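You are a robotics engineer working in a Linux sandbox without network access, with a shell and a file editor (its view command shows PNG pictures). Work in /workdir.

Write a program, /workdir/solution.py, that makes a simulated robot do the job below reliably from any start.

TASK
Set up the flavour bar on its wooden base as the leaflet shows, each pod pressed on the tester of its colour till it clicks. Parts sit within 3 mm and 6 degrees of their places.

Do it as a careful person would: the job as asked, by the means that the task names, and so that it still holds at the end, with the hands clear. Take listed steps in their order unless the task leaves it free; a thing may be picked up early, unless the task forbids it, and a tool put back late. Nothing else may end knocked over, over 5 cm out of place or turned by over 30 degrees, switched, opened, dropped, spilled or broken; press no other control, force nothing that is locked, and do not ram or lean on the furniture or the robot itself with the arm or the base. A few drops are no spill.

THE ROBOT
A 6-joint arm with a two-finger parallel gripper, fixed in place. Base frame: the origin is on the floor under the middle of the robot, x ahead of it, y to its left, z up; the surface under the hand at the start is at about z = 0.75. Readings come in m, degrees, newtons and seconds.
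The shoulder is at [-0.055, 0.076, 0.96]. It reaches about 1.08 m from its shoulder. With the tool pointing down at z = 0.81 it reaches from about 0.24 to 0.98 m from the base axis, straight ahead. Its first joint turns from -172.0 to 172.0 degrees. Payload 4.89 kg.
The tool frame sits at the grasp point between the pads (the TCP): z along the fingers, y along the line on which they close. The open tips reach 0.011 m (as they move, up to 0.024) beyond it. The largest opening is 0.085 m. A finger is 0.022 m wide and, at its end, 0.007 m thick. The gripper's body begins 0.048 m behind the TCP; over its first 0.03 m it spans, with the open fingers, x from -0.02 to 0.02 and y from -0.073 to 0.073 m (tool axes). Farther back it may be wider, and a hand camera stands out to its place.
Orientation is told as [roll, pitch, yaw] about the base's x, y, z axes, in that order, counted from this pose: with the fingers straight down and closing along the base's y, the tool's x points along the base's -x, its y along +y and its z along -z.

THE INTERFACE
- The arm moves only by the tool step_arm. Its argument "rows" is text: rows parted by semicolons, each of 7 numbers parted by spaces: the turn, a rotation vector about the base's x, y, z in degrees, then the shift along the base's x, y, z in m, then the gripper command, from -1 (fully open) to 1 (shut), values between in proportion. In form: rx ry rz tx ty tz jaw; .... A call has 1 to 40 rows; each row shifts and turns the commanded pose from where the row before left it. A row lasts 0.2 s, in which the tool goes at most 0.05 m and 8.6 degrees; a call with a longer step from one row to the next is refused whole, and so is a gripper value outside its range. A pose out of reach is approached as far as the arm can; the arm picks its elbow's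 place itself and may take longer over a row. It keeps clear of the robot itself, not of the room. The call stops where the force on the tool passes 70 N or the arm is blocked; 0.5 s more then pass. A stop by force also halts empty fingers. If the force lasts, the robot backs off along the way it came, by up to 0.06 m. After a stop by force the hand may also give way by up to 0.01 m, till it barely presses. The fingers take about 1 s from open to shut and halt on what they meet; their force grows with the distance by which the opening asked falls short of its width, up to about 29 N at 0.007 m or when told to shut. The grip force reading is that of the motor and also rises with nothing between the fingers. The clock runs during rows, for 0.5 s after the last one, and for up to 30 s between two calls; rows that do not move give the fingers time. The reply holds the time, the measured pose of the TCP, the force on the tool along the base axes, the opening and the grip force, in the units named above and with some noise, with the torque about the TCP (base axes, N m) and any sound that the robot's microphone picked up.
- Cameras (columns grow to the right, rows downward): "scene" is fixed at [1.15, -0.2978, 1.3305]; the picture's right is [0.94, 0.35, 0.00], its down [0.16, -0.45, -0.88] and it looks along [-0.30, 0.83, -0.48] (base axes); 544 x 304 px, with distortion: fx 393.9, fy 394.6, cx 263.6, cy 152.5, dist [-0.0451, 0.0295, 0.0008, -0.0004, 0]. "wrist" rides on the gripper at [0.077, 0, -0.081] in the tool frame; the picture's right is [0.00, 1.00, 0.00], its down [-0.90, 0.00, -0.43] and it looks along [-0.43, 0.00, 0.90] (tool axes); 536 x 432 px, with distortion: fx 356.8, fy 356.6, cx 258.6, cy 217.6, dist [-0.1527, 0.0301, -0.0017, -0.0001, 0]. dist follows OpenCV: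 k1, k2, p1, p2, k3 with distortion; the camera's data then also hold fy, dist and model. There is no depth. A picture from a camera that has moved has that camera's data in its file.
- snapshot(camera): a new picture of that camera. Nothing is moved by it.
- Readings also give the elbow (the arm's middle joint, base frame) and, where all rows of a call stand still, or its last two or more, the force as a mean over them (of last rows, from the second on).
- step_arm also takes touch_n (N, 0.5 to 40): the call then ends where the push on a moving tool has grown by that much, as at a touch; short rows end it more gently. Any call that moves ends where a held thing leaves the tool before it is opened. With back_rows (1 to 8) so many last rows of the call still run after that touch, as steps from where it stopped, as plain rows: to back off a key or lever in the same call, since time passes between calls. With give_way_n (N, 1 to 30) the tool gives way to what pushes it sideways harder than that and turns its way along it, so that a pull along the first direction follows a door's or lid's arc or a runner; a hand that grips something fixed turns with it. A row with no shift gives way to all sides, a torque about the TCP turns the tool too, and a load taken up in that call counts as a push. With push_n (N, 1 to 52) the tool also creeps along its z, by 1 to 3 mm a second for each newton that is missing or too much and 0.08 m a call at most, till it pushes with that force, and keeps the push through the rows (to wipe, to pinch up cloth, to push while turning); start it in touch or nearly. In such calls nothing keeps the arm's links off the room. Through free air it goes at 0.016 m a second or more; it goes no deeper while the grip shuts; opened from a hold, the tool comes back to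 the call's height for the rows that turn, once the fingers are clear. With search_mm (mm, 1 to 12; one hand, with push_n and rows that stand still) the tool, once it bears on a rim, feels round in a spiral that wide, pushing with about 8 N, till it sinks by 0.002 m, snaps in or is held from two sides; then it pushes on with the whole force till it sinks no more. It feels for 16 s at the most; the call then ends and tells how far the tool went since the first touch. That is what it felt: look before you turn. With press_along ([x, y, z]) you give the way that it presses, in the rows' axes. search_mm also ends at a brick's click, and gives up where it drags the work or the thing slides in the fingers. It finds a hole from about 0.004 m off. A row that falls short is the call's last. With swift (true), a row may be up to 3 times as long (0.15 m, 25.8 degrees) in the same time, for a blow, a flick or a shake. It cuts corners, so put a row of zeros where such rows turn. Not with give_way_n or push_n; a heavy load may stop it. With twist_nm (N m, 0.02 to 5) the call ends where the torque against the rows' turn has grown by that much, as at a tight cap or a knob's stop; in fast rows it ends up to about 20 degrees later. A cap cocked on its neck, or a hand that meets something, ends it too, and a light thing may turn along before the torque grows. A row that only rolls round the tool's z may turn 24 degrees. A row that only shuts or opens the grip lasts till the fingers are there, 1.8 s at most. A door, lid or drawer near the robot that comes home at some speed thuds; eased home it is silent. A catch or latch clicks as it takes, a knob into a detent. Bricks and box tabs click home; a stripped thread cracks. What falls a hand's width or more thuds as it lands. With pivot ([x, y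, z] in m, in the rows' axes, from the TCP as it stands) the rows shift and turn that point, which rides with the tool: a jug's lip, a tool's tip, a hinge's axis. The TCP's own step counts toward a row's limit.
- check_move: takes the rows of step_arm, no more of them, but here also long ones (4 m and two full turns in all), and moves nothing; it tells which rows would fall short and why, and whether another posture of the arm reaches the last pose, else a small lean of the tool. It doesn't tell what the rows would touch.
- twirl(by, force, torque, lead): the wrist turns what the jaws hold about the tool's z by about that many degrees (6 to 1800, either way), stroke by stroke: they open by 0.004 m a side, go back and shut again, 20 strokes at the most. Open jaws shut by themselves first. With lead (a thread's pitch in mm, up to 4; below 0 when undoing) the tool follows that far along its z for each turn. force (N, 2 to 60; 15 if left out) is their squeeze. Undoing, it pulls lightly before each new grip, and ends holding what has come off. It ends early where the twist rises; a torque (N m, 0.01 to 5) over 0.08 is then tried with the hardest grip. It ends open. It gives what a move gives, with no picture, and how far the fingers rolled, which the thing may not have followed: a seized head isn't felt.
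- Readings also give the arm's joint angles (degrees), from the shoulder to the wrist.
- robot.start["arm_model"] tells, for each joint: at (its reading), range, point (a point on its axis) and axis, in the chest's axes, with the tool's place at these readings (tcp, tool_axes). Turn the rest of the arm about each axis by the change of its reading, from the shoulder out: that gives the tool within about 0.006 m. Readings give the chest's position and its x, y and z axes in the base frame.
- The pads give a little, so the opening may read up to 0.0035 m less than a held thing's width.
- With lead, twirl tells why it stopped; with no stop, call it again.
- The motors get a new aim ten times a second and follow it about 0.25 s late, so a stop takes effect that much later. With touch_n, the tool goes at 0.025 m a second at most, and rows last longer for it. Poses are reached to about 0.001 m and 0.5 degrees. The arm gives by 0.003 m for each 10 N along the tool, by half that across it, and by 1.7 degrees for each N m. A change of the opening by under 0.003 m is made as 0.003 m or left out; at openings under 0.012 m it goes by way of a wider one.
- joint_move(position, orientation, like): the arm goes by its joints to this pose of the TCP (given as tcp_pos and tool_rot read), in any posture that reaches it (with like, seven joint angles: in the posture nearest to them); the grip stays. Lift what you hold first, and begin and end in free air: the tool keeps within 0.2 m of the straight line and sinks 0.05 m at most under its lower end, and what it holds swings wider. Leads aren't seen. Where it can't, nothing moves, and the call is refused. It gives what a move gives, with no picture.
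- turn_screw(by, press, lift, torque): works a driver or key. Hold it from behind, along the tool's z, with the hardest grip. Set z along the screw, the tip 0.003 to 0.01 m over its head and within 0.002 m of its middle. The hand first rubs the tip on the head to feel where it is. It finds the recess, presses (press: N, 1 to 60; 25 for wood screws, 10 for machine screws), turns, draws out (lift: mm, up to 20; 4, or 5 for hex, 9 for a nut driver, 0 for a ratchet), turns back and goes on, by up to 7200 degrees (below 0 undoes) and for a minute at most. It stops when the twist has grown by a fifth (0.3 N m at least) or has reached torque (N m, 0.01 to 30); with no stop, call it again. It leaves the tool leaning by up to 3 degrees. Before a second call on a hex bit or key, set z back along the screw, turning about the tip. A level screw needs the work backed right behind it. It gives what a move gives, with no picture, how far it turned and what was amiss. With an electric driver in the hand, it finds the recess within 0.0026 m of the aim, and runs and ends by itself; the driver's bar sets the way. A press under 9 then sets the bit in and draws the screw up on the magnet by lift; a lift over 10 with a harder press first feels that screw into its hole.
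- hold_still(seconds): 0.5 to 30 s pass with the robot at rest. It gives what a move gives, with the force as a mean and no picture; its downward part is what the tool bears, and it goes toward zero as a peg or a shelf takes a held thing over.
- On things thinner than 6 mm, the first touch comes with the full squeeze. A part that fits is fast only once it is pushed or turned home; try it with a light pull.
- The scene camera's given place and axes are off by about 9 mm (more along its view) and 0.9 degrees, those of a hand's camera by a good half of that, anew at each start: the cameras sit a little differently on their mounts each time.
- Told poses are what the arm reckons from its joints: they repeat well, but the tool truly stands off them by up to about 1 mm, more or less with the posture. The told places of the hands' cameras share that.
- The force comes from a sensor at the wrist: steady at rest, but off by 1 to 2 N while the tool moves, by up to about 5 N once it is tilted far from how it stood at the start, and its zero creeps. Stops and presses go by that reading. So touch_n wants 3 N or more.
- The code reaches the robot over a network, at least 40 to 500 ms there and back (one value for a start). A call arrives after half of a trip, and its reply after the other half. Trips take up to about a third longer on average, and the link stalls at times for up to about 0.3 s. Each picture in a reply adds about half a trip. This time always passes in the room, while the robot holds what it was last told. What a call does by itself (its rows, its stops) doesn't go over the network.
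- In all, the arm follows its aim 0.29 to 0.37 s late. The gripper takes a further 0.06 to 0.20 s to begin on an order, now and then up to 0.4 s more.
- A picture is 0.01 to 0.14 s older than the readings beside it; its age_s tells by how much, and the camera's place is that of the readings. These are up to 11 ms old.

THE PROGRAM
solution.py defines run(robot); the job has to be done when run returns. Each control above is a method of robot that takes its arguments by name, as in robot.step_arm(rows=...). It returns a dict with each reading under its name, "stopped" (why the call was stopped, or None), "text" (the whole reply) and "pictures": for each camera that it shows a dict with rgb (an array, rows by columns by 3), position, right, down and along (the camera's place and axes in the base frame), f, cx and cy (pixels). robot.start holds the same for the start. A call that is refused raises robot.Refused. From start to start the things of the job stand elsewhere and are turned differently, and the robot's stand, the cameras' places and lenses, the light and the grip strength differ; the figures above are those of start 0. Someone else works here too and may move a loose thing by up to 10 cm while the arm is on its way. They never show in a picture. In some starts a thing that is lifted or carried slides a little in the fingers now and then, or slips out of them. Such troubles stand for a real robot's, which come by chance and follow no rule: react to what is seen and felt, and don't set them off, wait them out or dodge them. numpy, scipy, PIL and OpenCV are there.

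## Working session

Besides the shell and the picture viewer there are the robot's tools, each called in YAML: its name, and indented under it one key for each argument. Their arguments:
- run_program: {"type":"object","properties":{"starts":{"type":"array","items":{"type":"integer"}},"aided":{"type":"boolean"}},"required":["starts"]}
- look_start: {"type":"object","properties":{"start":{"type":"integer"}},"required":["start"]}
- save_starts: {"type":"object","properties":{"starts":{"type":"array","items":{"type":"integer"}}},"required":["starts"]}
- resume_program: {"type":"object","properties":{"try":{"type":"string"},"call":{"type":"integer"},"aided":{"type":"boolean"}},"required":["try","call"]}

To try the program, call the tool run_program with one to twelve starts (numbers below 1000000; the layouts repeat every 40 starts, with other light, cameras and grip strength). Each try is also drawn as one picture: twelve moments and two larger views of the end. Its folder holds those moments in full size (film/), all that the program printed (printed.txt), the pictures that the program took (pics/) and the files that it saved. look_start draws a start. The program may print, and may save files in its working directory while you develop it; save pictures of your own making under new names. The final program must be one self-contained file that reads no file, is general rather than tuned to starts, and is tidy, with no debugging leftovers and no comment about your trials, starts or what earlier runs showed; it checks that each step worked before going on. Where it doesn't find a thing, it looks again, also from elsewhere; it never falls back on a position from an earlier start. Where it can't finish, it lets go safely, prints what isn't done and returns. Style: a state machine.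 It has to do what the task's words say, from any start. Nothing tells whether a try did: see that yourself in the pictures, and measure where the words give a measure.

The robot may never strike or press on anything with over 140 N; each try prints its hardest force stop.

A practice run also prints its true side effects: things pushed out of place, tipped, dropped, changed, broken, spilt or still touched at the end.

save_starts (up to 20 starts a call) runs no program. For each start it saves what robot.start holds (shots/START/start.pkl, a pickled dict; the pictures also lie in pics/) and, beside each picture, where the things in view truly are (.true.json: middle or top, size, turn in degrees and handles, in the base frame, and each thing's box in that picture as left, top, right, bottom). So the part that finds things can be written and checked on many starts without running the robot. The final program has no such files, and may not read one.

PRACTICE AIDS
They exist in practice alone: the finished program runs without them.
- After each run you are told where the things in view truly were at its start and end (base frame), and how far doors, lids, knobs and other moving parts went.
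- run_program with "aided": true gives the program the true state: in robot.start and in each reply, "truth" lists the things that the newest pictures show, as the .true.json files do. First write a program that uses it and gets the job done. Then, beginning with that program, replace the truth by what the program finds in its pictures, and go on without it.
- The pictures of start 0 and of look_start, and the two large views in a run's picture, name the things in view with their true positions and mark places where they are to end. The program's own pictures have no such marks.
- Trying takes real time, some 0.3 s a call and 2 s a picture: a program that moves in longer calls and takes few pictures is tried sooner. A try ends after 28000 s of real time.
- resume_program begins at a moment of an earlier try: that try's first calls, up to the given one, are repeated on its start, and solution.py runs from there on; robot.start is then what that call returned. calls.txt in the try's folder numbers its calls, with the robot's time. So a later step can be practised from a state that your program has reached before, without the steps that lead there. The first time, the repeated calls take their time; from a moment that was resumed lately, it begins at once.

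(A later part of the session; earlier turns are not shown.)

```bash
cd /workdir; cat src/p2_plan.py
```

```text
# ------------------------------------------------------------------ planning

Grasp = namedtuple("Grasp", "cost local width lean")  # local: the tool in the part's frame
Plan = namedtuple("Plan", "grasp opening goal cost")


class Goal(namedtuple("Goal", "holder socket local depth cost")):
    """A place for a part: in a socket, depth deep, or lying on the holder (the table if None)."""

    @property
    def pose(self):
        return self.local if self.holder is None else self.holder.pose @ self.local


HOVER = 0.011
STAND_OFF = 0.022
DRAG = 0.025
LEAST_OPENING = 0.0125
GRIP_DEPTH = {"plate": 0.02, "tester": 0.026, "pod": 0.0135, "post": 0.03, "header": 0.018}


def line(A, B, step=0.012):
    """Poses on the straight way from A to B, both included."""
    d = B[:3, 3] - A[:3, 3]
    spin = untwist(B @ inv(A))[3:]
    n = int(max(1, np.ceil(np.linalg.norm(d) / step), np.ceil(np.linalg.norm(spin) / 5)))
    return [shift(A[:3, 3] + d * k / n) @ twist(np.r_[0, 0, 0, spin * k / n]) @ shift(-A[:3, 3]) @ A
            for k in range(n + 1)]


def to_coords(T):
    """A tool pose as position, tilt and yaw; the yaw is unwrapped to suit the last joint."""
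    z = T[:3, 2]
    tilt = unit(np.cross(-UP, z)) * tilt_of(-z)
    level = twist(np.r_[0, 0, 0, -tilt]) @ T @ DOWN_TOOL
    ahead = np.degrees(np.arctan2(T[1, 3], T[0, 3])) - 8
    yaw = ahead + (np.degrees(np.arctan2(level[1, 0], level[0, 0])) - ahead + 180) % 360 - 180
    return np.r_[T[:3, 3], tilt[:2], yaw]


def from_coords(c):
    return twist(np.r_[c[:5], 0]) @ turn("z", c[5]) @ DOWN_TOOL


def stride(a, b, step=0.04, angle=8.0):
    """How many steps the way between two sets of coordinates takes."""
    return max(np.linalg.norm(b[:3] - a[:3]) / step,
               (np.linalg.norm(b[3:5] - a[3:5]) + abs(b[5] - a[5])) / angle)


def sweep(a, b, step=0.04, angle=8.0):
    n = int(max(1, np.ceil(stride(a, b, step, angle))))
    return [from_coords(a + (b - a) * k / n) for k in range(n + 1)]


def leaning(part, lean):
    """The part's pose when it is tipped within the play of its socket."""
    foot = shift(0, 0, -part.size[2] / 2 + 0.006)
    return part.pose @ foot @ twist(np.r_[0, 0, 0, lean]) @ inv(foot)


def way_out(tool):
    """The direction in which the open hand comes to a part and leaves it."""
    return UP if abs(tool[2, 1]) < 0.5 else -tool[:3, 2]


def grasps(part):
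    """All ways to take the part as it stands or lies."""
    R = part.pose[:3, :3]
    vertical = int(abs(R[2]).argmax())
    up = np.eye(3)[vertical] * np.sign(R[2, vertical])
    stands = vertical == 2
    pad = np.stack(np.meshgrid(np.linspace(-0.01, 0.01, 6), np.arange(0.001, 0.037, 0.002)), -1)
    found = []
    for closing in {0, 1, 2} - {vertical}:
        width = part.size[closing]
        in_a_row = part.kind == "plate" and closing == 0 and part.socket is not None
        if width > 0.07 or in_a_row:
            continue
        lengthwise = 3 - vertical - closing
        along = np.eye(3)[lengthwise]
        face = part.boxes[-1] if closing == 2 else part.boxes[0]
        length, height = face.size[lengthwise], face.size[vertical]
        room = length / 2 - (0.008 if stands else 0.001)
        offsets = np.linspace(-room, room, 15 if length > 0.1 else 5) if room > 0.005 else [0.0]
        if stands:
            depth = GRIP_DEPTH[part.kind]
        else:
            depth = min(0.02, (height + part.size[vertical]) / 2 - 0.001)
        thin_side = closing == 1 and part.kind in ("tester", "pod", "post")
        leans = (0, -2, 2, -4, 4) if part.socket is not None and closing == 1 else (0,)
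        for pitch, offset in itertools.product(range(-70, 71, 5 if length > 0.1 else 10), offsets):
            pitch = pitch + (0 if stands or abs(pitch) < 25 else 5 * np.sign(pitch))
            s, c = np.sin(np.radians(pitch)), np.cos(np.radians(pitch))
            z = s * along - c * up
            sink = depth - 0.011 * abs(s) * (not stands or part.kind == "pod")
            bite = min(sink, height / 2) if not stands else sink / 2
            tip = face.centre + up * (height / 2 - sink) + along * (offset + min(bite * s / c, 0.012 * s, key=abs))
            points = tip + pad[..., :1] * (c * along + s * up) - pad[..., 1:] * z - face.centre
            area = ((abs(points @ along) < length / 2) & (abs(points @ up) < height / 2)).sum() * 7.3
            most = min(length, 0.022) * min(depth, height) * 1e6
            if area < 0.3 * most:
                continue
            for side, lean in itertools.product((1, -1), leans):
                y = np.eye(3)[closing] * side
                G = shift(tip - z * tip_reach(width))
                G[:3, :3] = np.c_[np.cross(y, z), y, z]
                cost = (12 * abs(offset) + 1.5 * max(0, 1 - area / most) + 0.25 * abs(lean)
                        + 1.0 * thin_side + 0.5 * (closing == 2))
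                found.append(Grasp(cost, G, width, tuple(along * lean)))
    return found


class Planner:
    """Chooses grasps, views and paths that the arm can reach and that touch nothing."""

    def __init__(self, kinematics, things):
        self.kin, self.things = kinematics, things

    def obstacles(self, without=()):
        return stack([s for t in self.things if t.known and not any(t.rides_on(w) for w in without)
                      for s in t.solids()])

    def gap(self, tools, opening, obstacles, load=(), floor=TABLE_Z + MAT):
        """The least clearance of hand, load and arm along a run of tool poses."""
        tools = np.asarray(tools)
        local, half = stack(hand_solids(opening) + list(load))
        boxes = tools[:, None] @ local
        low = boxes[..., 2, 3] - (abs(boxes[..., 2, :3]) * half).sum(-1)
        low[:, 8:11] -= 0.02
        low[:, :4] += TABLE_Z + MAT - floor
        gap = min(low.min() - TABLE_Z - MAT,
                  box_gap(boxes.reshape(-1, 4, 4), np.tile(half, (len(tools), 1)), *obstacles))
        _, _, chain, radii = self.kin.posture(tools)
        gap = min(gap, (chain[..., 2] - radii).min() - TABLE_Z - 0.05)
        B, b_half = obstacles
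        if len(B):
            inside = np.einsum("pkmi,mij->pkmj", chain[:, :, None] - B[:, :3, 3], B[:, :3, :3])
            distance = np.linalg.norm(np.maximum(abs(inside) - b_half, 0), axis=-1)
            gap = min(gap, (distance - radii[:, None]).min())
        return gap

    def path(self, start, goal, opening, held=None):
        """Legs (runs of poses) from start to goal, or None."""
        obstacles = self.obstacles([held] if held else [])
        load = held.solids(held.local) if held else ()
        a, b = to_coords(start), to_coords(goal)
        ends = [self.gap([T], opening, obstacles, load) for T in (start, goal)]
        reach = min(self.kin.spare([start]), self.kin.spare([goal]), 0.003) - 0.0005
        tried = {}

        def free(p, q):
            key = (p.tobytes(), q.tobytes())
            if key not in tried:
                tools = np.array(sweep(p, q, 0.012, 4))
                need = np.full(len(tools), 0.02)
                for end, room in zip((start, goal), ends):
                    away = np.linalg.norm(tools[:, :3, 3] - end[:3, 3], axis=1)
                    need = np.minimum(need, room - 0.002 + 0.25 * np.maximum(away - 0.04, 0))
                levels = np.floor(need / 0.003).astype(int)
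                tried[key] = self.kin.spare(tools) > reach and all(
                    self.gap(tools[levels == k], opening, obstacles, load) > need[levels == k].min()
                    for k in np.unique(levels))
            return tried[key]

        def vias(c):
            inward = -unit(np.r_[c[:2] - self.kin.shoulder[:2], 0])
            moves = [UP * rise + inward * back
                     for rise in (0.02, 0.05, 0.09, 0.14, 0.2) for back in (0, 0.03, 0.08, 0.16)]
            moves += [inward * back + np.cross(UP, inward) * aside + UP * rise
                      for back in (0.08, 0.2) for aside in (-0.08, 0, 0.08) for rise in (0, 0.03, 0.1)]
            return [c] + [c + np.r_[m, 0, 0, 0] for m in moves]

        def length(route):
            return sum(stride(p, q) + 2 * (p is not q) for p, q in zip(route, route[1:]))

        firsts = [p for p in vias(a) if p is a or self.kin.spare([from_coords(p)]) > reach]
        lasts = [q for q in vias(b) if q is b or self.kin.spare([from_coords(q)]) > reach]
        routes = sorted(([a, p, q, b] for p in firsts for q in lasts), key=length)
        for raised in (False, True):
            for route in routes:
                if raised:
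                    middle = (route[1] + route[2]) / 2
                    middle[:2] *= 0.55 / np.linalg.norm(middle[:2])
                    middle[2] = 1.1
                    route = route[:2] + [middle] + route[2:]
                legs = [(p, q) for p, q in zip(route, route[1:]) if p is not q]
                if all(free(*leg) for leg in [legs[0], legs[-1]] + legs[1:-1]):
                    return [sweep(*leg) for leg in legs]
        return None

    def views(self, target, distance, opening, held, yaws, pitches):
        """Tool poses, in order of merit, from which the hand camera sees a point."""
        obstacles = self.obstacles([held] if held else [])
        load = held.solids(held.local) if held else ()
        ahead = np.degrees(np.arctan2(target[1], target[0]))
        for more, pitch, yaw in itertools.product((0, 0.04, 0.08, 0.14), pitches, yaws):
            T = turn("z", ahead + yaw) @ turn("y", pitch) @ DOWN_TOOL
            ray = unit(CAMERA_ALONG + (0.12, 0, 0))
            T[:3, 3] = target - T[:3, :3] @ (CAMERA_AT + ray * (distance + more))
            if self.kin.spare([T]) > 0.01 and self.gap([T], opening, obstacles, load) > 0.025:
                yield T

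    def stand_off(self, part, T, tool, opening):
        """How far the open hand must back away to be well clear of the part at pose T."""
        local, half = stack(hand_solids(opening)[:2])
        out = way_out(tool)
        tips = tool @ local
        nearest = (tips[:, :3, 3] @ out - (abs(out @ tips[:, :3, :3]) * half).sum(-1)).min()
        return T[:3, 3] @ out + abs(out @ T[:3, :3]) @ part.size / 2 - nearest + STAND_OFF

    def handling(self, part, T, grasp, opening, depth, obstacles):
        """The clearance and the spare reach of the hand at a part, down to it and up from it."""
        tool = T @ grasp.local
        out = way_out(tool)
        away = shift(out * self.stand_off(part, T, tool, opening)) @ tool
        lifted = shift((T[:3, 2] if depth else UP) * (depth + HOVER + 0.004)) @ tool
        spare = self.kin.spare([tool, away, lifted])
        if spare < 0.001:
            return -1.0, spare
        floor = min(part.lowest(T), TABLE_Z + MAT) - 0.004
        run = line(tool, away)
        palm, palm_half = stack(hand_solids(opening)[6:])
        return min(self.gap(run, opening, obstacles, floor=floor),
                   self.gap(line(tool, lifted), grasp.width, obstacles, floor=floor),
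                   box_gap(tool @ palm[2:], palm_half[2:], *stack(part.solids(T)))), spare

    def plan(self, part, goals, barred=()):
        """The best grasp with which the part can be taken and set at one of the goals."""
        obstacles = self.obstacles([part])
        depth = part.socket.depth if part.socket else 0.0
        usable = [g for g in grasps(part)
                  if not any(np.less(apart(g.local, b.local), (0.006, 15)).all() for b in barred)]
        if not usable or not goals:
            return None
        leans = {lean: leaning(part, lean) for lean in {g.lean for g in usable}}
        local = np.array([g.local for g in usable])

        def posture_cost(tools):
            spare, roll, _, _ = self.kin.posture(tools)
            tilt = np.degrees(np.arccos(np.clip(-tools[:, 2, 2], -1, 1)))
            cost = (tilt / 45) ** 2 + 0.01 * tilt + 0.3 * (roll / 150) ** 4
            return np.where((spare < 0.001) | (abs(roll) > self.kin.roll_limit - 4) | (tilt > 95), np.inf, cost)

        taking = [g.cost for g in usable] + posture_cost(np.array([leans[g.lean] for g in usable]) @ local)
        costs = np.array([taking + posture_cost(goal.pose @ local) + goal.cost for goal in goals])
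        best, best_cost, picks = None, np.inf, {}
        for j, k in zip(*np.unravel_index(np.argsort(costs, axis=None), costs.shape)):
            if costs[j, k] >= best_cost:
                break
            grasp, goal = usable[k], goals[j]
            for margin in (0.012, 0.006):
                opening = max(grasp.width + margin, LEAST_OPENING)
                if (k, margin) not in picks:
                    picks[k, margin] = self.handling(part, leans[grasp.lean], grasp, opening, depth, obstacles)
                gap, spare = picks[k, margin]
                if gap > 0.001:
                    gap, spare = np.minimum((gap, spare), self.handling(
                        part, goal.pose, grasp, opening, goal.depth, obstacles))
                cost = (costs[j, k] + 0.4 * (margin < 0.01) + 400 * max(0, 0.005 - gap)
                        + 200 * max(0, 0.01 - spare))
                if gap > 0.001 and cost < best_cost:
                    best, best_cost = Plan(grasp, opening, goal, cost), cost
        return best

    def pushing(self, part, spot, axis, travel):
        """A pose of the shut fingertips on a spot of the part, free to go on by travel."""
        obstacles = self.obstacles([part])
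        inward = unit(np.r_[spot[:2] - self.kin.shoulder[:2], 0])
        upright = turn(unit(np.cross(UP, axis)), tilt_of(axis))
        own_yaw = np.degrees(np.arctan2(part.pose[1, 0], part.pose[0, 0]))
        ahead = np.degrees(np.arctan2(spot[1], spot[0]))
        yaws = sorted(own_yaw + np.arange(0, 360, 45), key=lambda a: (a - own_yaw) % 90 * 9 + abs((a - ahead + 180) % 360 - 180))
        for tilt, yaw in itertools.product((0, 4, 8, 15), yaws):
            T = shift(spot) @ turn(np.cross(inward, UP), tilt) @ upright @ turn("z", yaw) @ DOWN_TOOL
            T = T @ shift(0, 0, -tip_reach(0))
            run = line(shift(axis * STAND_OFF / 2) @ T, T) + line(T, shift(travel) @ T)
            if self.kin.spare(run) > 0.004 and self.gap(run, 0.0, obstacles) > 0.002:
                return T
        return None

    def drags(self, part):
        """Level shifts that take a lying part away from its neighbours, the best first."""
        obstacles = self.obstacles([part])

        def room(move):
            return box_gap(*stack(part.solids(shift(move + UP * MAT) @ part.pose)), *obstacles)

        moves = [apply(turn("z", a), (DRAG, 0, 0)) for a in range(0, 360, 15)]
        free = [m for m in moves if min(room(m * k) for k in (0.15, 0.3, 0.6)) > room(0 * m) - 0.0005]
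        return sorted(free, key=lambda m: -room(m))
```

```bash
cd /workdir; cat src/p3_vision.py
```

```text
# ------------------------------------------------------------------ vision

HUES = {"menthol": (201, 0.75), "cherry": (14, 0.8), "vanilla": (-80, 0.75),
        "tobacco": (-36, 0.28), "wood": (-55, 0.3)}  # direction and least length of the chroma
GROOVES = [(x, 0.0, 0.0775, 0.007, 0.005) for x in (-0.0055, 0.0055)]

Edges = namedtuple("Edges", "points outward along looks weights")
Fit = namedtuple("Fit", "pose score count spread")


def ramp(x, low, high):
    return np.clip((x - low) / (high - low), 0, 1)


def chroma(rgb):
    logs = np.log(np.maximum(rgb, 0) + 0.05)
    return logs[..., 0] - logs[..., 1], logs[..., 2] - logs[..., 1]


def likeness(rgb, look):
    """How much colours look like a material, from 0 to 1. The table top is (1, 1, 1)."""
    u, v = chroma(rgb)
    light = rgb.mean(-1)
    if look == "flavour":
        return np.max([likeness(rgb, f) for f in FLAVOURS], 0)
    if look in HUES:
        hue, length = HUES[look]
        off = abs((np.degrees(np.arctan2(v, u)) - hue + 180) % 360 - 180)
        return ramp(np.hypot(u, v), 0.3 * length, length) * ramp(off, 38, 16)
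    if look == "black":
        return ramp(rgb.max(-1), 0.55, 0.28)
    neutral = ramp(np.hypot(u, v), 0.4, 0.2)
    if look == "grey":
        return neutral * ramp(light, 0.95, 0.72) * ramp(light, 0.1, 0.22)
    return neutral * ramp(light, 0.35, 0.7)


class Lens:
    """What stays the same from picture to picture: the camera's mount and its white."""

    def __init__(self):
        self.mount = np.zeros(6)
        self.white = None


class View:
    """One picture, with its camera and the hand as it stood."""

    def __init__(self, picture, lens, tool, opening):
        self.lens, self.tool, self.opening = lens, tool, opening
        axes = np.array([picture[k] for k in ("right", "down", "along", "position")], float)
        self.told = rigid(np.vstack([axes.T, (0, 0, 0, 1)]))
        self.focal = np.array([picture["f"], picture.get("fy", picture["f"])])
        self.centre = np.array([picture["cx"], picture["cy"]])
        self.distortion = np.array(picture.get("dist", np.zeros(5)), float)
        raw = np.asarray(picture["rgb"], np.float32)
        self.shape = np.array(raw.shape[1::-1])
        pixels = raw[::4, ::4].reshape(-1, 3) + 1
        light = pixels.mean(1)
        bright = pixels[(light >= np.median(light)) & (pixels.max(1) < 254)]
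        if lens.white is None:
            lens.white = np.median(bright / bright.mean(1, keepdims=True), 0)
        neutral = np.hypot(*chroma(pixels / lens.white / 150)) < 0.25
        level = np.percentile(light[neutral] if neutral.any() else light, 75)
        self.rgb = (raw / (lens.white * level)).astype(np.float32)

    @property
    def pose(self):
        return self.told @ twist(self.lens.mount)

    def project(self, points, camera=None):
        q = apply(inv(self.pose if camera is None else camera), points)
        xy = np.clip(q[..., :2] / np.maximum(q[..., 2:], 1e-3), -1.3, 1.3)
        x, y = xy[..., 0], xy[..., 1]
        k1, k2, p1, p2, k3 = self.distortion
        r2 = x * x + y * y
        radial = 1 + r2 * (k1 + r2 * (k2 + r2 * k3))
        bent = np.stack([x * radial + 2 * p1 * x * y + p2 * (r2 + 2 * x * x),
                         y * radial + 2 * p2 * x * y + p1 * (r2 + 2 * y * y)], -1)
        return bent * self.focal + self.centre

    def within(self, pixels, border=4):
        return ((pixels > border) & (pixels < self.shape - 1 - border)).all(-1)

    def sample(self, pixels, image=None):
        pixels = pixels.astype(np.float32)
        return cv2.remap(self.rgb if image is None else image, pixels[..., 0], pixels[..., 1],
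                         cv2.INTER_CUBIC, borderMode=cv2.BORDER_REPLICATE)

    def hand(self, grown=0.0012):
        return [(self.tool @ T, half + grown) for T, half in hand_solids(self.opening)[:8]]

    def hidden(self, points, solids):
        """Which of the points lie behind one of the boxes."""
        T, half = stack(solids)
        if not len(T):
            return np.zeros(len(points), bool)
        start = np.einsum("pmi,mij->pmj", points[:, None] - T[:, :3, 3], T[:, :3, :3])
        ray = np.einsum("pi,mij->pmj", self.pose[:3, 3] - points, T[:, :3, :3]) + 1e-12
        a, b = (-half - start) / ray, (half - start) / ray
        enter, leave = np.minimum(a, b).max(-1), np.maximum(a, b).min(-1)
        return ((enter < leave) & (leave > 0) & (enter < 1)).any(1)

    def cover(self, solids):
        """The pixels that the boxes take up."""
        mask = np.zeros(self.shape[::-1], np.uint8)
        grid = np.array(list(itertools.product(np.linspace(-1, 1, 3), repeat=3)))
        for T, half in solids:
            points = apply(T, grid * half)
            if apply(inv(self.pose), points)[:, 2].min() > 0.01:
                cv2.fillConvexPoly(mask, cv2.convexHull(np.rint(self.project(points)).astype(np.int32)), 1)
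        return mask

    def ground(self, xs, ys, z, blind=None):
        """The picture laid out on a level plane, and where that is truly seen."""
        gx, gy = np.meshgrid(xs, ys)
        pixels = self.project(np.stack([gx, gy, np.full_like(gx, z)], -1))
        blind = self.cover(self.hand()) if blind is None else blind
        return self.sample(pixels), self.within(pixels, 1) & (self.sample(pixels, blind) == 0)


def outline(thing, things, eye, spacing):
    """Points on the thing's outline and on the rims of its open holes, in its own frame."""
    rows = []

    def spots(length):
        n = int(np.clip(length / spacing, 1, 24))
        return ((np.arange(n) + 0.5) / n - 0.5) * length

    axes = np.eye(3)
    for b in thing.boxes:
        inner = b.size / 2 - b.radius
        for k, s, t in itertools.product(range(3), (-1, 1), (-1, 1)):
            i, j = (k + 1) % 3, (k + 2) % 3
            corner = b.centre + s * inner[i] * axes[i] + t * inner[j] * axes[j]
            to_eye = eye - corner
            if s * to_eye[i] * t * to_eye[j] >= 0:
                continue
            out = unit(np.cross(axes[k], to_eye))
            out = out * np.sign(out @ (s * axes[i] + t * axes[j]))
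            on_table = bool(thing.sockets) and thing.kind != "tester" and corner[2] < b.centre[2]
            rows += [(corner + b.radius * out + d * axes[k], out, axes[k], b.look, 0.3 if on_table else 1.0)
                     for d in spots(max(2 * inner[k] - 0.0015, 0.001))]
    taken = [t.socket for t in things if t.holder is thing]
    holes = [(s.x, s.y, s.z) + MOUTHS[s.kind] for s in thing.sockets
             if s not in taken and (s.z == 0 or s.kind == "pod")]
    for x, y, z, *size in holes + (GROOVES if thing.kind == "post" else []):
        for k, s in itertools.product((0, 1), (-1, 1)):
            rim = np.array([x, y, z]) + s * size[1 - k] / 2 * axes[1 - k]
            if eye[2] - z > 0.25 * np.linalg.norm(eye - rim):
                near = (eye - rim)[1 - k] * s > 0
                rows += [(rim + d * axes[k], s * axes[1 - k], axes[k], "hole", 1.0 if near else 0.6)
                         for d in spots(size[k] - 0.002)]
    return rows


def edges_of(view, thing, things):
    """The visible edge points of a thing and of all that rides on it, in the thing's frame."""
    eye = view.pose[:3, 3]
    present = [t for t in things if t.known]
    parts = [[] for _ in Edges._fields]
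    for member in (t for t in present if t.rides_on(thing)):
        T = member.pose
        large = member.size[0] > 0.1 and member.kind != "header"
        rows = outline(member, present, apply(inv(T), eye), 0.005 if large else 0.0025)
        if not rows:
            continue
        points, outward, along, looks, weights = (np.array(c) for c in zip(*rows))
        world = apply(T, points)
        beside = world + 0.001 * outward @ T[:3, :3].T
        others = [(P, half - 0.0003) for t in present if t is not member for P, half in t.solids()]
        own = [(P, half - 0.6 * b.radius - 0.0003) for (P, half), b in zip(member.solids(), member.boxes)]
        seen = (view.within(view.project(world)) & ~view.hidden(world, others + own)
                & ~view.hidden(beside, view.hand() + others))
        rel = inv(thing.pose) @ T
        columns = (apply(rel, points), outward @ rel[:3, :3].T, along @ rel[:3, :3].T, looks,
                   weights * (1.0 if member is thing else 0.5))
        for part, column in zip(parts, columns):
            part.append(column[seen])
    return Edges(*(np.concatenate(p) for p in parts)) if parts[0] else None


class Profiles:
    """The picture across each predicted edge point: how edge-like it is at each offset."""

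    STEP = 0.5

    def __init__(self, view, edges, T, reach):
        self.view, self.edges = view, edges
        world = apply(T, edges.points)
        self.pixels = view.project(world)
        tangent = unit(view.project(world + 1e-3 * edges.along @ T[:3, :3].T) - self.pixels)
        self.normals = np.c_[-tangent[:, 1], tangent[:, 0]]
        out = view.project(world + 1e-3 * edges.outward @ T[:3, :3].T) - self.pixels
        self.normals *= np.where((out * self.normals).sum(1) < 0, -1, 1)[:, None]
        steps = np.arange(-np.ceil(reach) - 2.5, np.ceil(reach) + 2.6, self.STEP)
        spots = self.pixels[:, None] + self.normals[:, None] * steps[:, None]
        colours = np.maximum(sum(view.sample(spots + k * tangent[:, None]) for k in (-1, 0, 1)) / 3, 0)
        inner = (colours[:, :-10] + colours[:, 1:-9] + colours[:, 2:-8] + colours[:, 3:-7]) / 4
        outer = (colours[:, 10:] + colours[:, 9:-1] + colours[:, 8:-2] + colours[:, 7:-3]) / 4
        self.offsets = steps[5:-5]
        scale = np.maximum(inner, outer).max(-1) + 0.1
        contrast = np.linalg.norm(outer - inner, axis=-1) / scale
        self.response = np.zeros_like(contrast)
        for look in set(edges.looks):
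            k = edges.looks == look
            if look == "hole":
                strength, fitting = np.maximum((outer[k] - inner[k]).sum(-1), 0) / 1.7 / scale[k], 1.0
            else:
                strength = contrast[k]
                fitting = (0.08 + 0.92 * likeness(inner[k], look)) * (1 - 0.5 * likeness(outer[k], look))
            self.response[k] = fitting * strength ** 2 / (strength ** 2 + 0.2 ** 2) * (0.8 + 0.2 * strength)
        # Lenses blur in linear light, so that is where the true edge is steepest.
        linear = colours ** 2.2
        self.slope = np.linalg.norm((linear[:, 6:-4] - linear[:, 4:-6]) / (linear.mean(1, keepdims=True) + 0.02), axis=-1)

    def misfit(self, T, spots, camera=None):
        pixels = self.view.project(apply(T, self.edges.points), camera)
        return ((pixels - spots) * self.normals).sum(1)

    def locate(self, width):
        """The best edge near each point: its pixel, and how much to trust it."""
        rows = np.arange(len(self.pixels))
        peak = (self.response * np.exp(-0.5 * (self.offsets / width) ** 2)).argmax(1)
        index = np.arange(len(self.offsets))
        near = abs(index - peak[:, None]) <= 3
        j = np.clip((self.slope * near).argmax(1), 1, len(index) - 2)
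        a, b, c = (self.slope[rows, j + k] for k in (-1, 0, 1))
        summit = (b >= a) & (b >= c)
        offset = self.offsets[j] + summit * self.STEP * (a - c) / (2 * (a - 2 * b + c) - 1e-9)
        return self.pixels + self.normals * offset[:, None], self.response[rows, peak] * summit, offset


def fit(views, thing, things, spread, frame=None):
    """Fit a thing's pose to pictures. spread is how far off it may be, along and about frame's axes."""
    start, kept = thing.pose, thing.local
    frame = start if frame is None else frame
    spread = np.array(spread, float)
    random = np.random.default_rng(0)

    def posed(x):
        return frame @ twist(x * spread) @ inv(frame) @ start

    def profiles(x, reach):
        thing.pose = T = posed(x)
        found = [(v, edges_of(v, thing, things)) for v in views]
        thing.local = kept
        found = [Profiles(v, e, T, reach) for v, e in found if e is not None and len(e.points)]
        slopes = [np.stack([p.misfit(posed(x + 0.01 * d), p.pixels) / 0.01 for d in np.eye(6)], 1)
                  for p in found]
        return found, np.concatenate(slopes + [np.zeros((0, 6))])

    x = np.zeros(6)
    found, J = profiles(x, 1)
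    if len(J) < 8:
        return Fit(start, 0.0, len(J), np.diag(spread))
    scatter = np.percentile(np.linalg.norm(J, axis=1), 90)
    for share in [s for s in (1.0, 0.35, 0.12) if s * scatter > 0.7]:
        found, J = profiles(x, min(3 * share * scatter, 45) + 2)
        if len(J) < 8:
            break
        response = np.concatenate([p.response * p.edges.weights[:, None] for p in found]).astype(np.float32)
        blur = max(1.0, 0.35 * share * scatter)
        response = cv2.dilate(response, np.ones((1, 2 * int(blur) + 1), np.uint8))
        response = cv2.GaussianBlur(response, (0, 1), blur)
        steps = np.r_[np.zeros((1, 6)), random.normal(size=(2500, 6)) * share * 1.2]
        for narrow in (0.3, 0.1, None):
            index = np.rint(steps @ J.T / Profiles.STEP).astype(int) + response.shape[1] // 2
            scores = response[np.arange(len(J)), np.clip(index, 0, response.shape[1] - 1)].mean(1)
            steps = steps[np.argsort(-scores + 0.004 * ((x + steps) ** 2).sum(1))[:10]]
            if narrow:
                steps = np.r_[steps, np.repeat(steps, 80, 0) + random.normal(size=(800, 6)) * share * narrow]
        x = x + steps[0]
    for width in (2.0, 1.3, 1.0):
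        found, J = profiles(x, 2 * width + 1)
        if len(J) < 8:
            return Fit(start, 0.0, len(J), np.diag(spread))
        trust, offset = (np.concatenate(c) for c in zip(*(p.locate(width)[1:] for p in found)))
        weights = np.concatenate([p.edges.weights for p in found])
        step = np.zeros(6)
        for _ in range(8):
            w = weights * trust / (1 + ((offset - J @ step) / (0.6 * width)) ** 2) ** 2
            information = J.T @ (J * w[:, None]) + np.eye(6)
            step = np.linalg.solve(information, J.T @ (w * offset) - x)
        x = x + step
    agrees = ramp(trust, 0.08, 0.3) * ramp(abs(offset - J @ step), 1.6, 0.8)
    root = spread[:, None] * np.linalg.cholesky(np.linalg.inv(information))
    return Fit(posed(x), float((agrees * weights).sum() / weights.sum()), len(J), root)


def colour_match(view, thing, things):
    """How well the thing's visible faces show its colour, from 0 to 1."""
    b = thing.boxes[0]
    eye = apply(inv(thing.pose), view.pose[:3, 3]) - b.centre
    points, weights = [], []
    for k, u, v in itertools.product(range(3), np.linspace(-0.85, 0.85, 7), np.linspace(-0.7, 0.7, 5)):
        points.append(b.centre + np.roll([np.sign(eye[k]), u, v], k) * b.size / 2)
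        weights.append(max(0.0, abs(eye[k]) / b.size[k] - 0.5))
    world = apply(thing.pose, points)
    solids = [(P, half - 0.0003) for t in things if t.known for P, half in t.solids()]
    pixels = view.project(world)
    seen = np.array(weights) * (view.within(pixels) & ~view.hidden(world, solids + view.hand()))
    return float(likeness(view.sample(pixels[None])[0], b.look) @ seen / (seen.sum() + 0.1 * sum(weights)))


def calibrate(views, poses, base, things):
    """Find the camera's mount and the base's pose from views in which the base was fitted."""
    lens = views[0].lens
    cameras = [v.pose for v in views]
    for width in (1.5, 1.0):
        sightings = []
        for view, T in zip(views, poses):
            base.pose = T
            p = Profiles(view, edges_of(view, base, things), T, 4)
            spots, trust, _ = p.locate(width)
            sightings.append((p, spots, np.sqrt(trust * p.edges.weights)))
        start = base.pose
        scale = np.array([0.004] * 3 + [0.6] * 3 + [0.02] * 3 + [3.0] * 3)

        def residuals(x):
            T = start @ twist(x[6:] * scale[6:])
            mount = twist(x[:6] * scale[:6])
            rows = [p.misfit(T, spots, p.view.told @ mount) * w for p, spots, w in sightings]
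            return np.concatenate(rows + [x, [(T[2, 3] - TABLE_Z - 0.0255) / 0.002]])

        x = least_squares(residuals, np.r_[lens.mount / scale[:6], np.zeros(6)]).x
        x = least_squares(residuals, x, loss="soft_l1", f_scale=0.4).x
        lens.mount, base.pose = x[:6] * scale[:6], start @ twist(x[6:] * scale[6:])
        poses = [v.pose @ inv(camera) @ T for v, camera, T in zip(views, cameras, poses)]
        cameras = [v.pose for v in views]
    return poses


def template(thing, things, rest, cell):
    """Where, seen from above, which material should and should not be: rows of (points, look, weight)."""
    def face(T, half, grown=0.0, z=1.0):
        extent = abs(T[:3, :3]) @ half
        xs, ys = (np.linspace(-e - grown, e + grown, int(np.clip(2 * e / cell, 1, 9)) + 1) * 0.8 ** (not grown)
                  for e in extent[:2])
        points = np.array([(x, y, extent[2] * z) for x in xs for y in ys
                           if not grown or x in xs[[0, -1]] or y in ys[[0, -1]]])
        return points + T[:3, 3]

    rows = []
    holder = thing.size[0] > 0.1 and thing.kind != "header"
    for (T, half), b in zip(thing.solids(rest), thing.boxes):
        main = b is thing.boxes[0]
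        rows.append((face(T, half), b.look, 1.0 if main else 0.25))
        if main:
            rows.append((face(T, half, 0.012 if holder else 0.007), b.look, -0.7))
    if holder:
        riders = [t for t in things if t is not thing and t.known and t.rides_on(thing)]
        coloured = [t for t in riders if t.boxes[0].look in FLAVOURS + ("flavour",)]
        for t in coloured:
            T = rest @ inv(thing.pose) @ t.pose
            points = [(x * t.size[0], 0, z * t.size[2]) for x in (-0.3, 0, 0.3) for z in (0, 0.2, 0.4)]
            rows.append((apply(T, points), t.boxes[0].look, 1.5 / max(len(coloured), 3)))
        empty = [s for s in thing.sockets if s.z == 0 and s not in [t.socket for t in riders]]
        for s in empty:
            points = [(s.x + x * MOUTHS[s.kind][0], s.y, 0) for x in (-0.3, 0, 0.3)]
            rows.append((apply(rest, points), "hole", 1.2 / max(len(empty), 6)))
    return rows


def candidates(view, thing, things, rest, centre, radius, count=4):
    """The likeliest poses of a thing near a point; rest is its pose at the origin, unturned."""
    large = thing.size.max() > 0.1
    cell = 0.003 if large else 0.002
    rows = template(thing, things, rest, 2 * cell)
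    pad = int(max(np.linalg.norm(p[:, :2], axis=1).max() for p, _, _ in rows) / cell) + 2
    n = 2 * int(radius / cell) + 1
    ticks = (np.arange(n + 2 * pad) - pad - n // 2) * cell
    others = [s for t in things if t.known and not t.rides_on(thing)
              and (large or t.flavour or t.pose[2, 3] > rest[2, 3]) for s in t.solids()]
    blind = view.cover(view.hand() + others)
    planes, maps = {}, {}

    def layer(look, level):
        if level not in planes:
            planes[level] = view.ground(centre[0] + ticks, centre[1] + ticks, level * 0.004, blind)
        if (look, level) not in maps:
            rgb, seen = planes[level]
            if look == "hole":
                light = rgb.mean(-1)
                value = ramp(light / (cv2.morphologyEx(light, cv2.MORPH_CLOSE, np.ones((9, 9))) + 0.02), 0.85, 0.5)
            else:
                value = likeness(rgb, look)
            maps[look, level] = cv2.GaussianBlur(np.where(seen, value, 0.25).astype(np.float32), (0, 0), 0.8)
        return maps[look, level]

    best, best_yaw = np.full((n, n), -9.0, np.float32), np.zeros((n, n))
    for yaw in range(0, 360, 4 if large else 10):
        total = np.zeros((n, n), np.float32)
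        for points, look, weight in rows:
            for x, y, z in apply(turn("z", yaw), points):
                i, j = pad + int(round(y / cell)), pad + int(round(x / cell))
                total += np.float32(weight / len(points)) * layer(look, int(round(z / 0.004)))[i:i + n, j:j + n]
        best_yaw[total > best] = yaw
        best = np.maximum(best, total)
    found = []
    for _ in range(count):
        i, j = np.unravel_index(best.argmax(), best.shape)
        T = shift(centre[0] + ticks[pad + j], centre[1] + ticks[pad + i], 0) @ turn("z", best_yaw[i, j]) @ rest
        found.append((float(best[i, j]), T))
        cv2.circle(best, (int(j), int(i)), int(0.02 / cell), -9.0, -1)
    return found
```

```bash
cd /workdir; cat src/p4_scene.py src/p5_arm.py
```

```text
# ------------------------------------------------------------------ knowing where things are

SEEN = 0.45  # the share of a thing's edges that has to agree with the picture

# How far a pose may be off, along and about its three axes.
GUESSED = (0.007, 0.007, 0.004, 1.0, 1.0, 2.5)
TRACKED = (0.002, 0.002, 0.001, 0.2, 0.2, 1.0)
SOCKETED = (0.0007, 0.0005, 0.0005, 1.0, 1.0, 1.0)
RELEASED = (0.001, 0.001, 0.004, 1.5, 1.5, 1.5)
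FALLEN = (0.004, 0.004, 0.004, 6.0, 6.0, 8.0)
LYING = (0.002, 0.002, 0.0015, 3.0, 3.0, 4.0)
STILL = (0.001, 0.001, 0.0007, 1.0, 1.0, 2.0)
GRIPPED = (0.0005, 0.0003, 0.0004, 0.3, 0.5, 0.3)
SLID = (0.004, 0.0003, 0.004, 0.3, 6.0, 0.3)


class Scene:
    """The things of the job, and what the pictures tell about their poses."""

    def __init__(self):
        self.lens = Lens()
        self.hand, self.base = Thing("hand"), Thing("base")
        self.racks = [Thing("tester rack"), Thing("plate rack")]
        self.parts = [Thing(kind, flavour) for kind in ("plate", "tester", "pod") for flavour in FLAVOURS]
        self.parts += [Thing("post"), Thing("post"), Thing("header")]
        self.things = [self.hand, self.base] + self.racks + self.parts
        for rack in self.racks:
            for socket in rack.sockets:
                if socket.kind != "pod":
                    stand_in = Thing(socket.kind)
                    stand_in.put(stand_in.seat(socket), rack, socket)
                    self.things.append(stand_in)

    def riders(self, holder):
        return [t for t in self.things if t.holder is holder]

    def refine(self, views, thing, spread, frame=None):
        """Fit a thing's pose anew. False, with nothing changed, if the pictures don't show it there."""
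        result = fit(views, thing, self.things, spread, frame)
        if result.score >= SEEN:
            thing.pose = result.pose
        return result.score >= SEEN

    def discover(self, view, thing, centre, radius):
        """Look for a thing that rests, in any place and turn, round a point."""
        kept = thing.local, thing.holder, thing.socket
        best, best_merit = None, 0.0
        for rest in self.rests(thing):
            thing.put(rest)
            for likeliness, T in candidates(view, thing, self.things, rest, centre, radius, 3):
                thing.put(T)
                result = fit([view], thing, self.things, FALLEN if thing in self.parts else GUESSED, shift(T[:3, 3]))
                thing.put(result.pose)
                shown = colour_match(view, thing, self.things)
                merit = result.score + shown + 0.5 * likeliness
                if result.score >= SEEN and result.count >= 25 and shown > 0.35 and merit > best_merit:
                    best, best_merit = result.pose, merit
        thing.put(*(kept if best is None else (best,)))
        return best is not None

    def seek(self, view, part, centre):
        """Look for a part in the free sockets of its kind, then lying round a point."""
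        for holder in [t for t in self.things if t.known and t.root is not self.hand]:
            for socket in holder.sockets:
                if socket.kind == part.kind and socket not in [t.socket for t in self.riders(holder)]:
                    part.put(part.seat(socket), holder, socket)
                    if colour_match(view, part, self.things) > 0.35 and self.refine_socketed([view], part, RELEASED):
                        return True
                    part.put(None)
        return self.discover(view, part, centre, 0.18)

    def rests(self, thing):
        """The ways in which a thing can rest, unturned at the origin."""
        if thing not in self.parts:
            return [shift(0, 0, TABLE_Z + MAT + thing.boxes[0].size[2])]
        sides = [turn("x", 90)] + ([turn("y", 90)] if thing.size[1] > 0.01 else [])
        return [shift(0, 0, TABLE_Z + level + abs(R[2, :3]) @ thing.size / 2) @ R
                for level in (MAT / 2, 0.024) for R in sides]

    def track(self, view, holder):
        """Find the base or a rack again, where it was or near there."""
        if self.refine([view], holder, TRACKED):
            return True
        return self.discover(view, holder, holder.pose[:2, 3], 0.13) and self.refine([view], holder, TRACKED)

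    def take_stock(self, view, rack):
        """Tell by colour which part stands in which of the rack's sockets."""
        stand_ins = [t for t in self.riders(rack) if t not in self.parts]
        matches = []
        for socket in rack.sockets:
            others = [t for t in self.things if t.socket is not socket]
            for k, part in enumerate(self.parts):
                if part.kind == socket.kind and not part.known:
                    probe = Thing(part.kind, part.flavour)
                    probe.put(probe.seat(socket), rack, socket)
                    matches.append((colour_match(view, probe, others + [probe]), k, socket))
        for stand_in in stand_ins:
            self.things.remove(stand_in)
        for match, k, socket in sorted(matches, reverse=True):
            part = self.parts[k]
            if match > 0.25 and not part.known and socket not in [t.socket for t in self.riders(rack)]:
                part.put(part.seat(socket), rack, socket)

    def refine_socketed(self, views, part, spread=SOCKETED):
        """Fit a part that stands in a socket, where it has a little play."""
        part.local = part.seat(part.socket) @ turn("z", 180 * (part.local[0, 0] < 0))
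        return self.refine(views, part, spread, part.pose @ shift(0, 0, 0.006 - part.size[2] / 2))

    def refine_lying(self, views, part):
        """Fit a lying part, and tell its two ends apart."""
        start, middle = part.pose, shift(part.boxes[0].centre)
        results = []
        for flip in (0, 180):
            part.pose = start @ middle @ turn("y", flip) @ inv(middle)
            results.append(fit(views, part, self.things, LYING, shift(start[:3, 3])))
        best = max(results, key=lambda r: r.score)
        part.pose = best.pose
        return best.score >= SEEN

    def refine_held(self, view, part):
        """Fit the part in the fingers, in case it has slid."""
        firm, slid = (fit([view], part, self.things, spread, view.tool) for spread in (GRIPPED, SLID))
        best = slid if slid.score > firm.score + 0.08 else firm
        if best.score >= SEEN:
            part.pose = best.pose
        return best.score >= SEEN


# ------------------------------------------------------------------ moving


class Trouble(Exception):
    """A step did not go as planned."""


class Arm:
    """Sends rows to the robot and keeps count of the pose that it has been told."""

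    def __init__(self, robot):
        self.robot, self.reply = robot, robot.start
        self.aim, self.jaw = self.pose, 1 - 2 * self.opening / MAX_OPENING
        self.heard = ""

    @property
    def pose(self):
        T = shift(np.array(self.reply["tcp_pos"], float))
        T[:3, :3] = Rotation.from_euler("xyz", self.reply["tool_rot"], degrees=True).as_matrix()
        return T @ DOWN_TOOL

    @property
    def opening(self):
        return max(0.0, self.reply["gripper_width"])

    def follow(self, poses, **options):
        """Go through the poses, one a row. True if the call ran to its end."""
        for first in range(0, len(poses), 40):
            rows = []
            for T in poses[first:first + 40]:
                rows.append(np.r_[untwist(T @ inv(self.aim))[3:], T[:3, 3] - self.aim[:3, 3], np.clip(self.jaw, -1, 1)])
                self.aim = rigid(T)
            text = ";".join(" ".join(f"{v:.6f}" for v in row) for row in rows)
            self.reply = self.robot.step_arm(rows=text, **options)
            self.heard += " " + str(self.reply.get("heard", ""))
            if self.reply["stopped"] or any(key.startswith("out of reach") for key in self.reply):
                self.aim = self.pose
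                return False
        return True

    def settle(self):
        """In free air the arm stands where it was told: correct the count by the reading."""
        error = untwist(inv(self.aim) @ self.pose)
        lost = np.linalg.norm(error[:3]) > 0.002 or np.linalg.norm(error[3:]) > 1
        self.aim = self.aim @ twist(error * (1.0 if lost else 0.3))

    def travel(self, legs):
        poses = [T for leg in legs for T in leg[1:] + leg[-1:]]
        if not self.follow(poses):
            raise Trouble(self.reply["stopped"] or "a pose was out of reach")
        self.settle()

    def glide(self, goal, step=0.012):
        self.travel([line(self.aim, goal, step)])

    def feel(self, goal, force, step=0.003):
        """Go straight on until the goal or a touch. True at a touch."""
        start = self.aim
        if self.follow(line(start, goal, step)[1:], touch_n=force):
            return False
        way = unit(goal[:3, 3] - start[:3, 3])
        if self.reply["stopped"] and "as much as was asked" in self.reply["stopped"]:
            self.aim = shift(way * (way @ (self.pose[:3, 3] - start[:3, 3]))) @ start
        return True

    def push(self, poses, force, direction):
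        """Go through the poses while pressing along a direction."""
        self.follow(poses, push_n=force, press_along=[float(v) for v in direction])
        self.aim = self.pose

    def set_opening(self, opening):
        self.jaw = 1 - 2 * opening / MAX_OPENING
        self.follow([self.aim])

    def snapshot(self, lens):
        picture = self.robot.snapshot(camera="wrist")["pictures"]["wrist"]
        return View(picture, lens, self.pose, self.opening)
```

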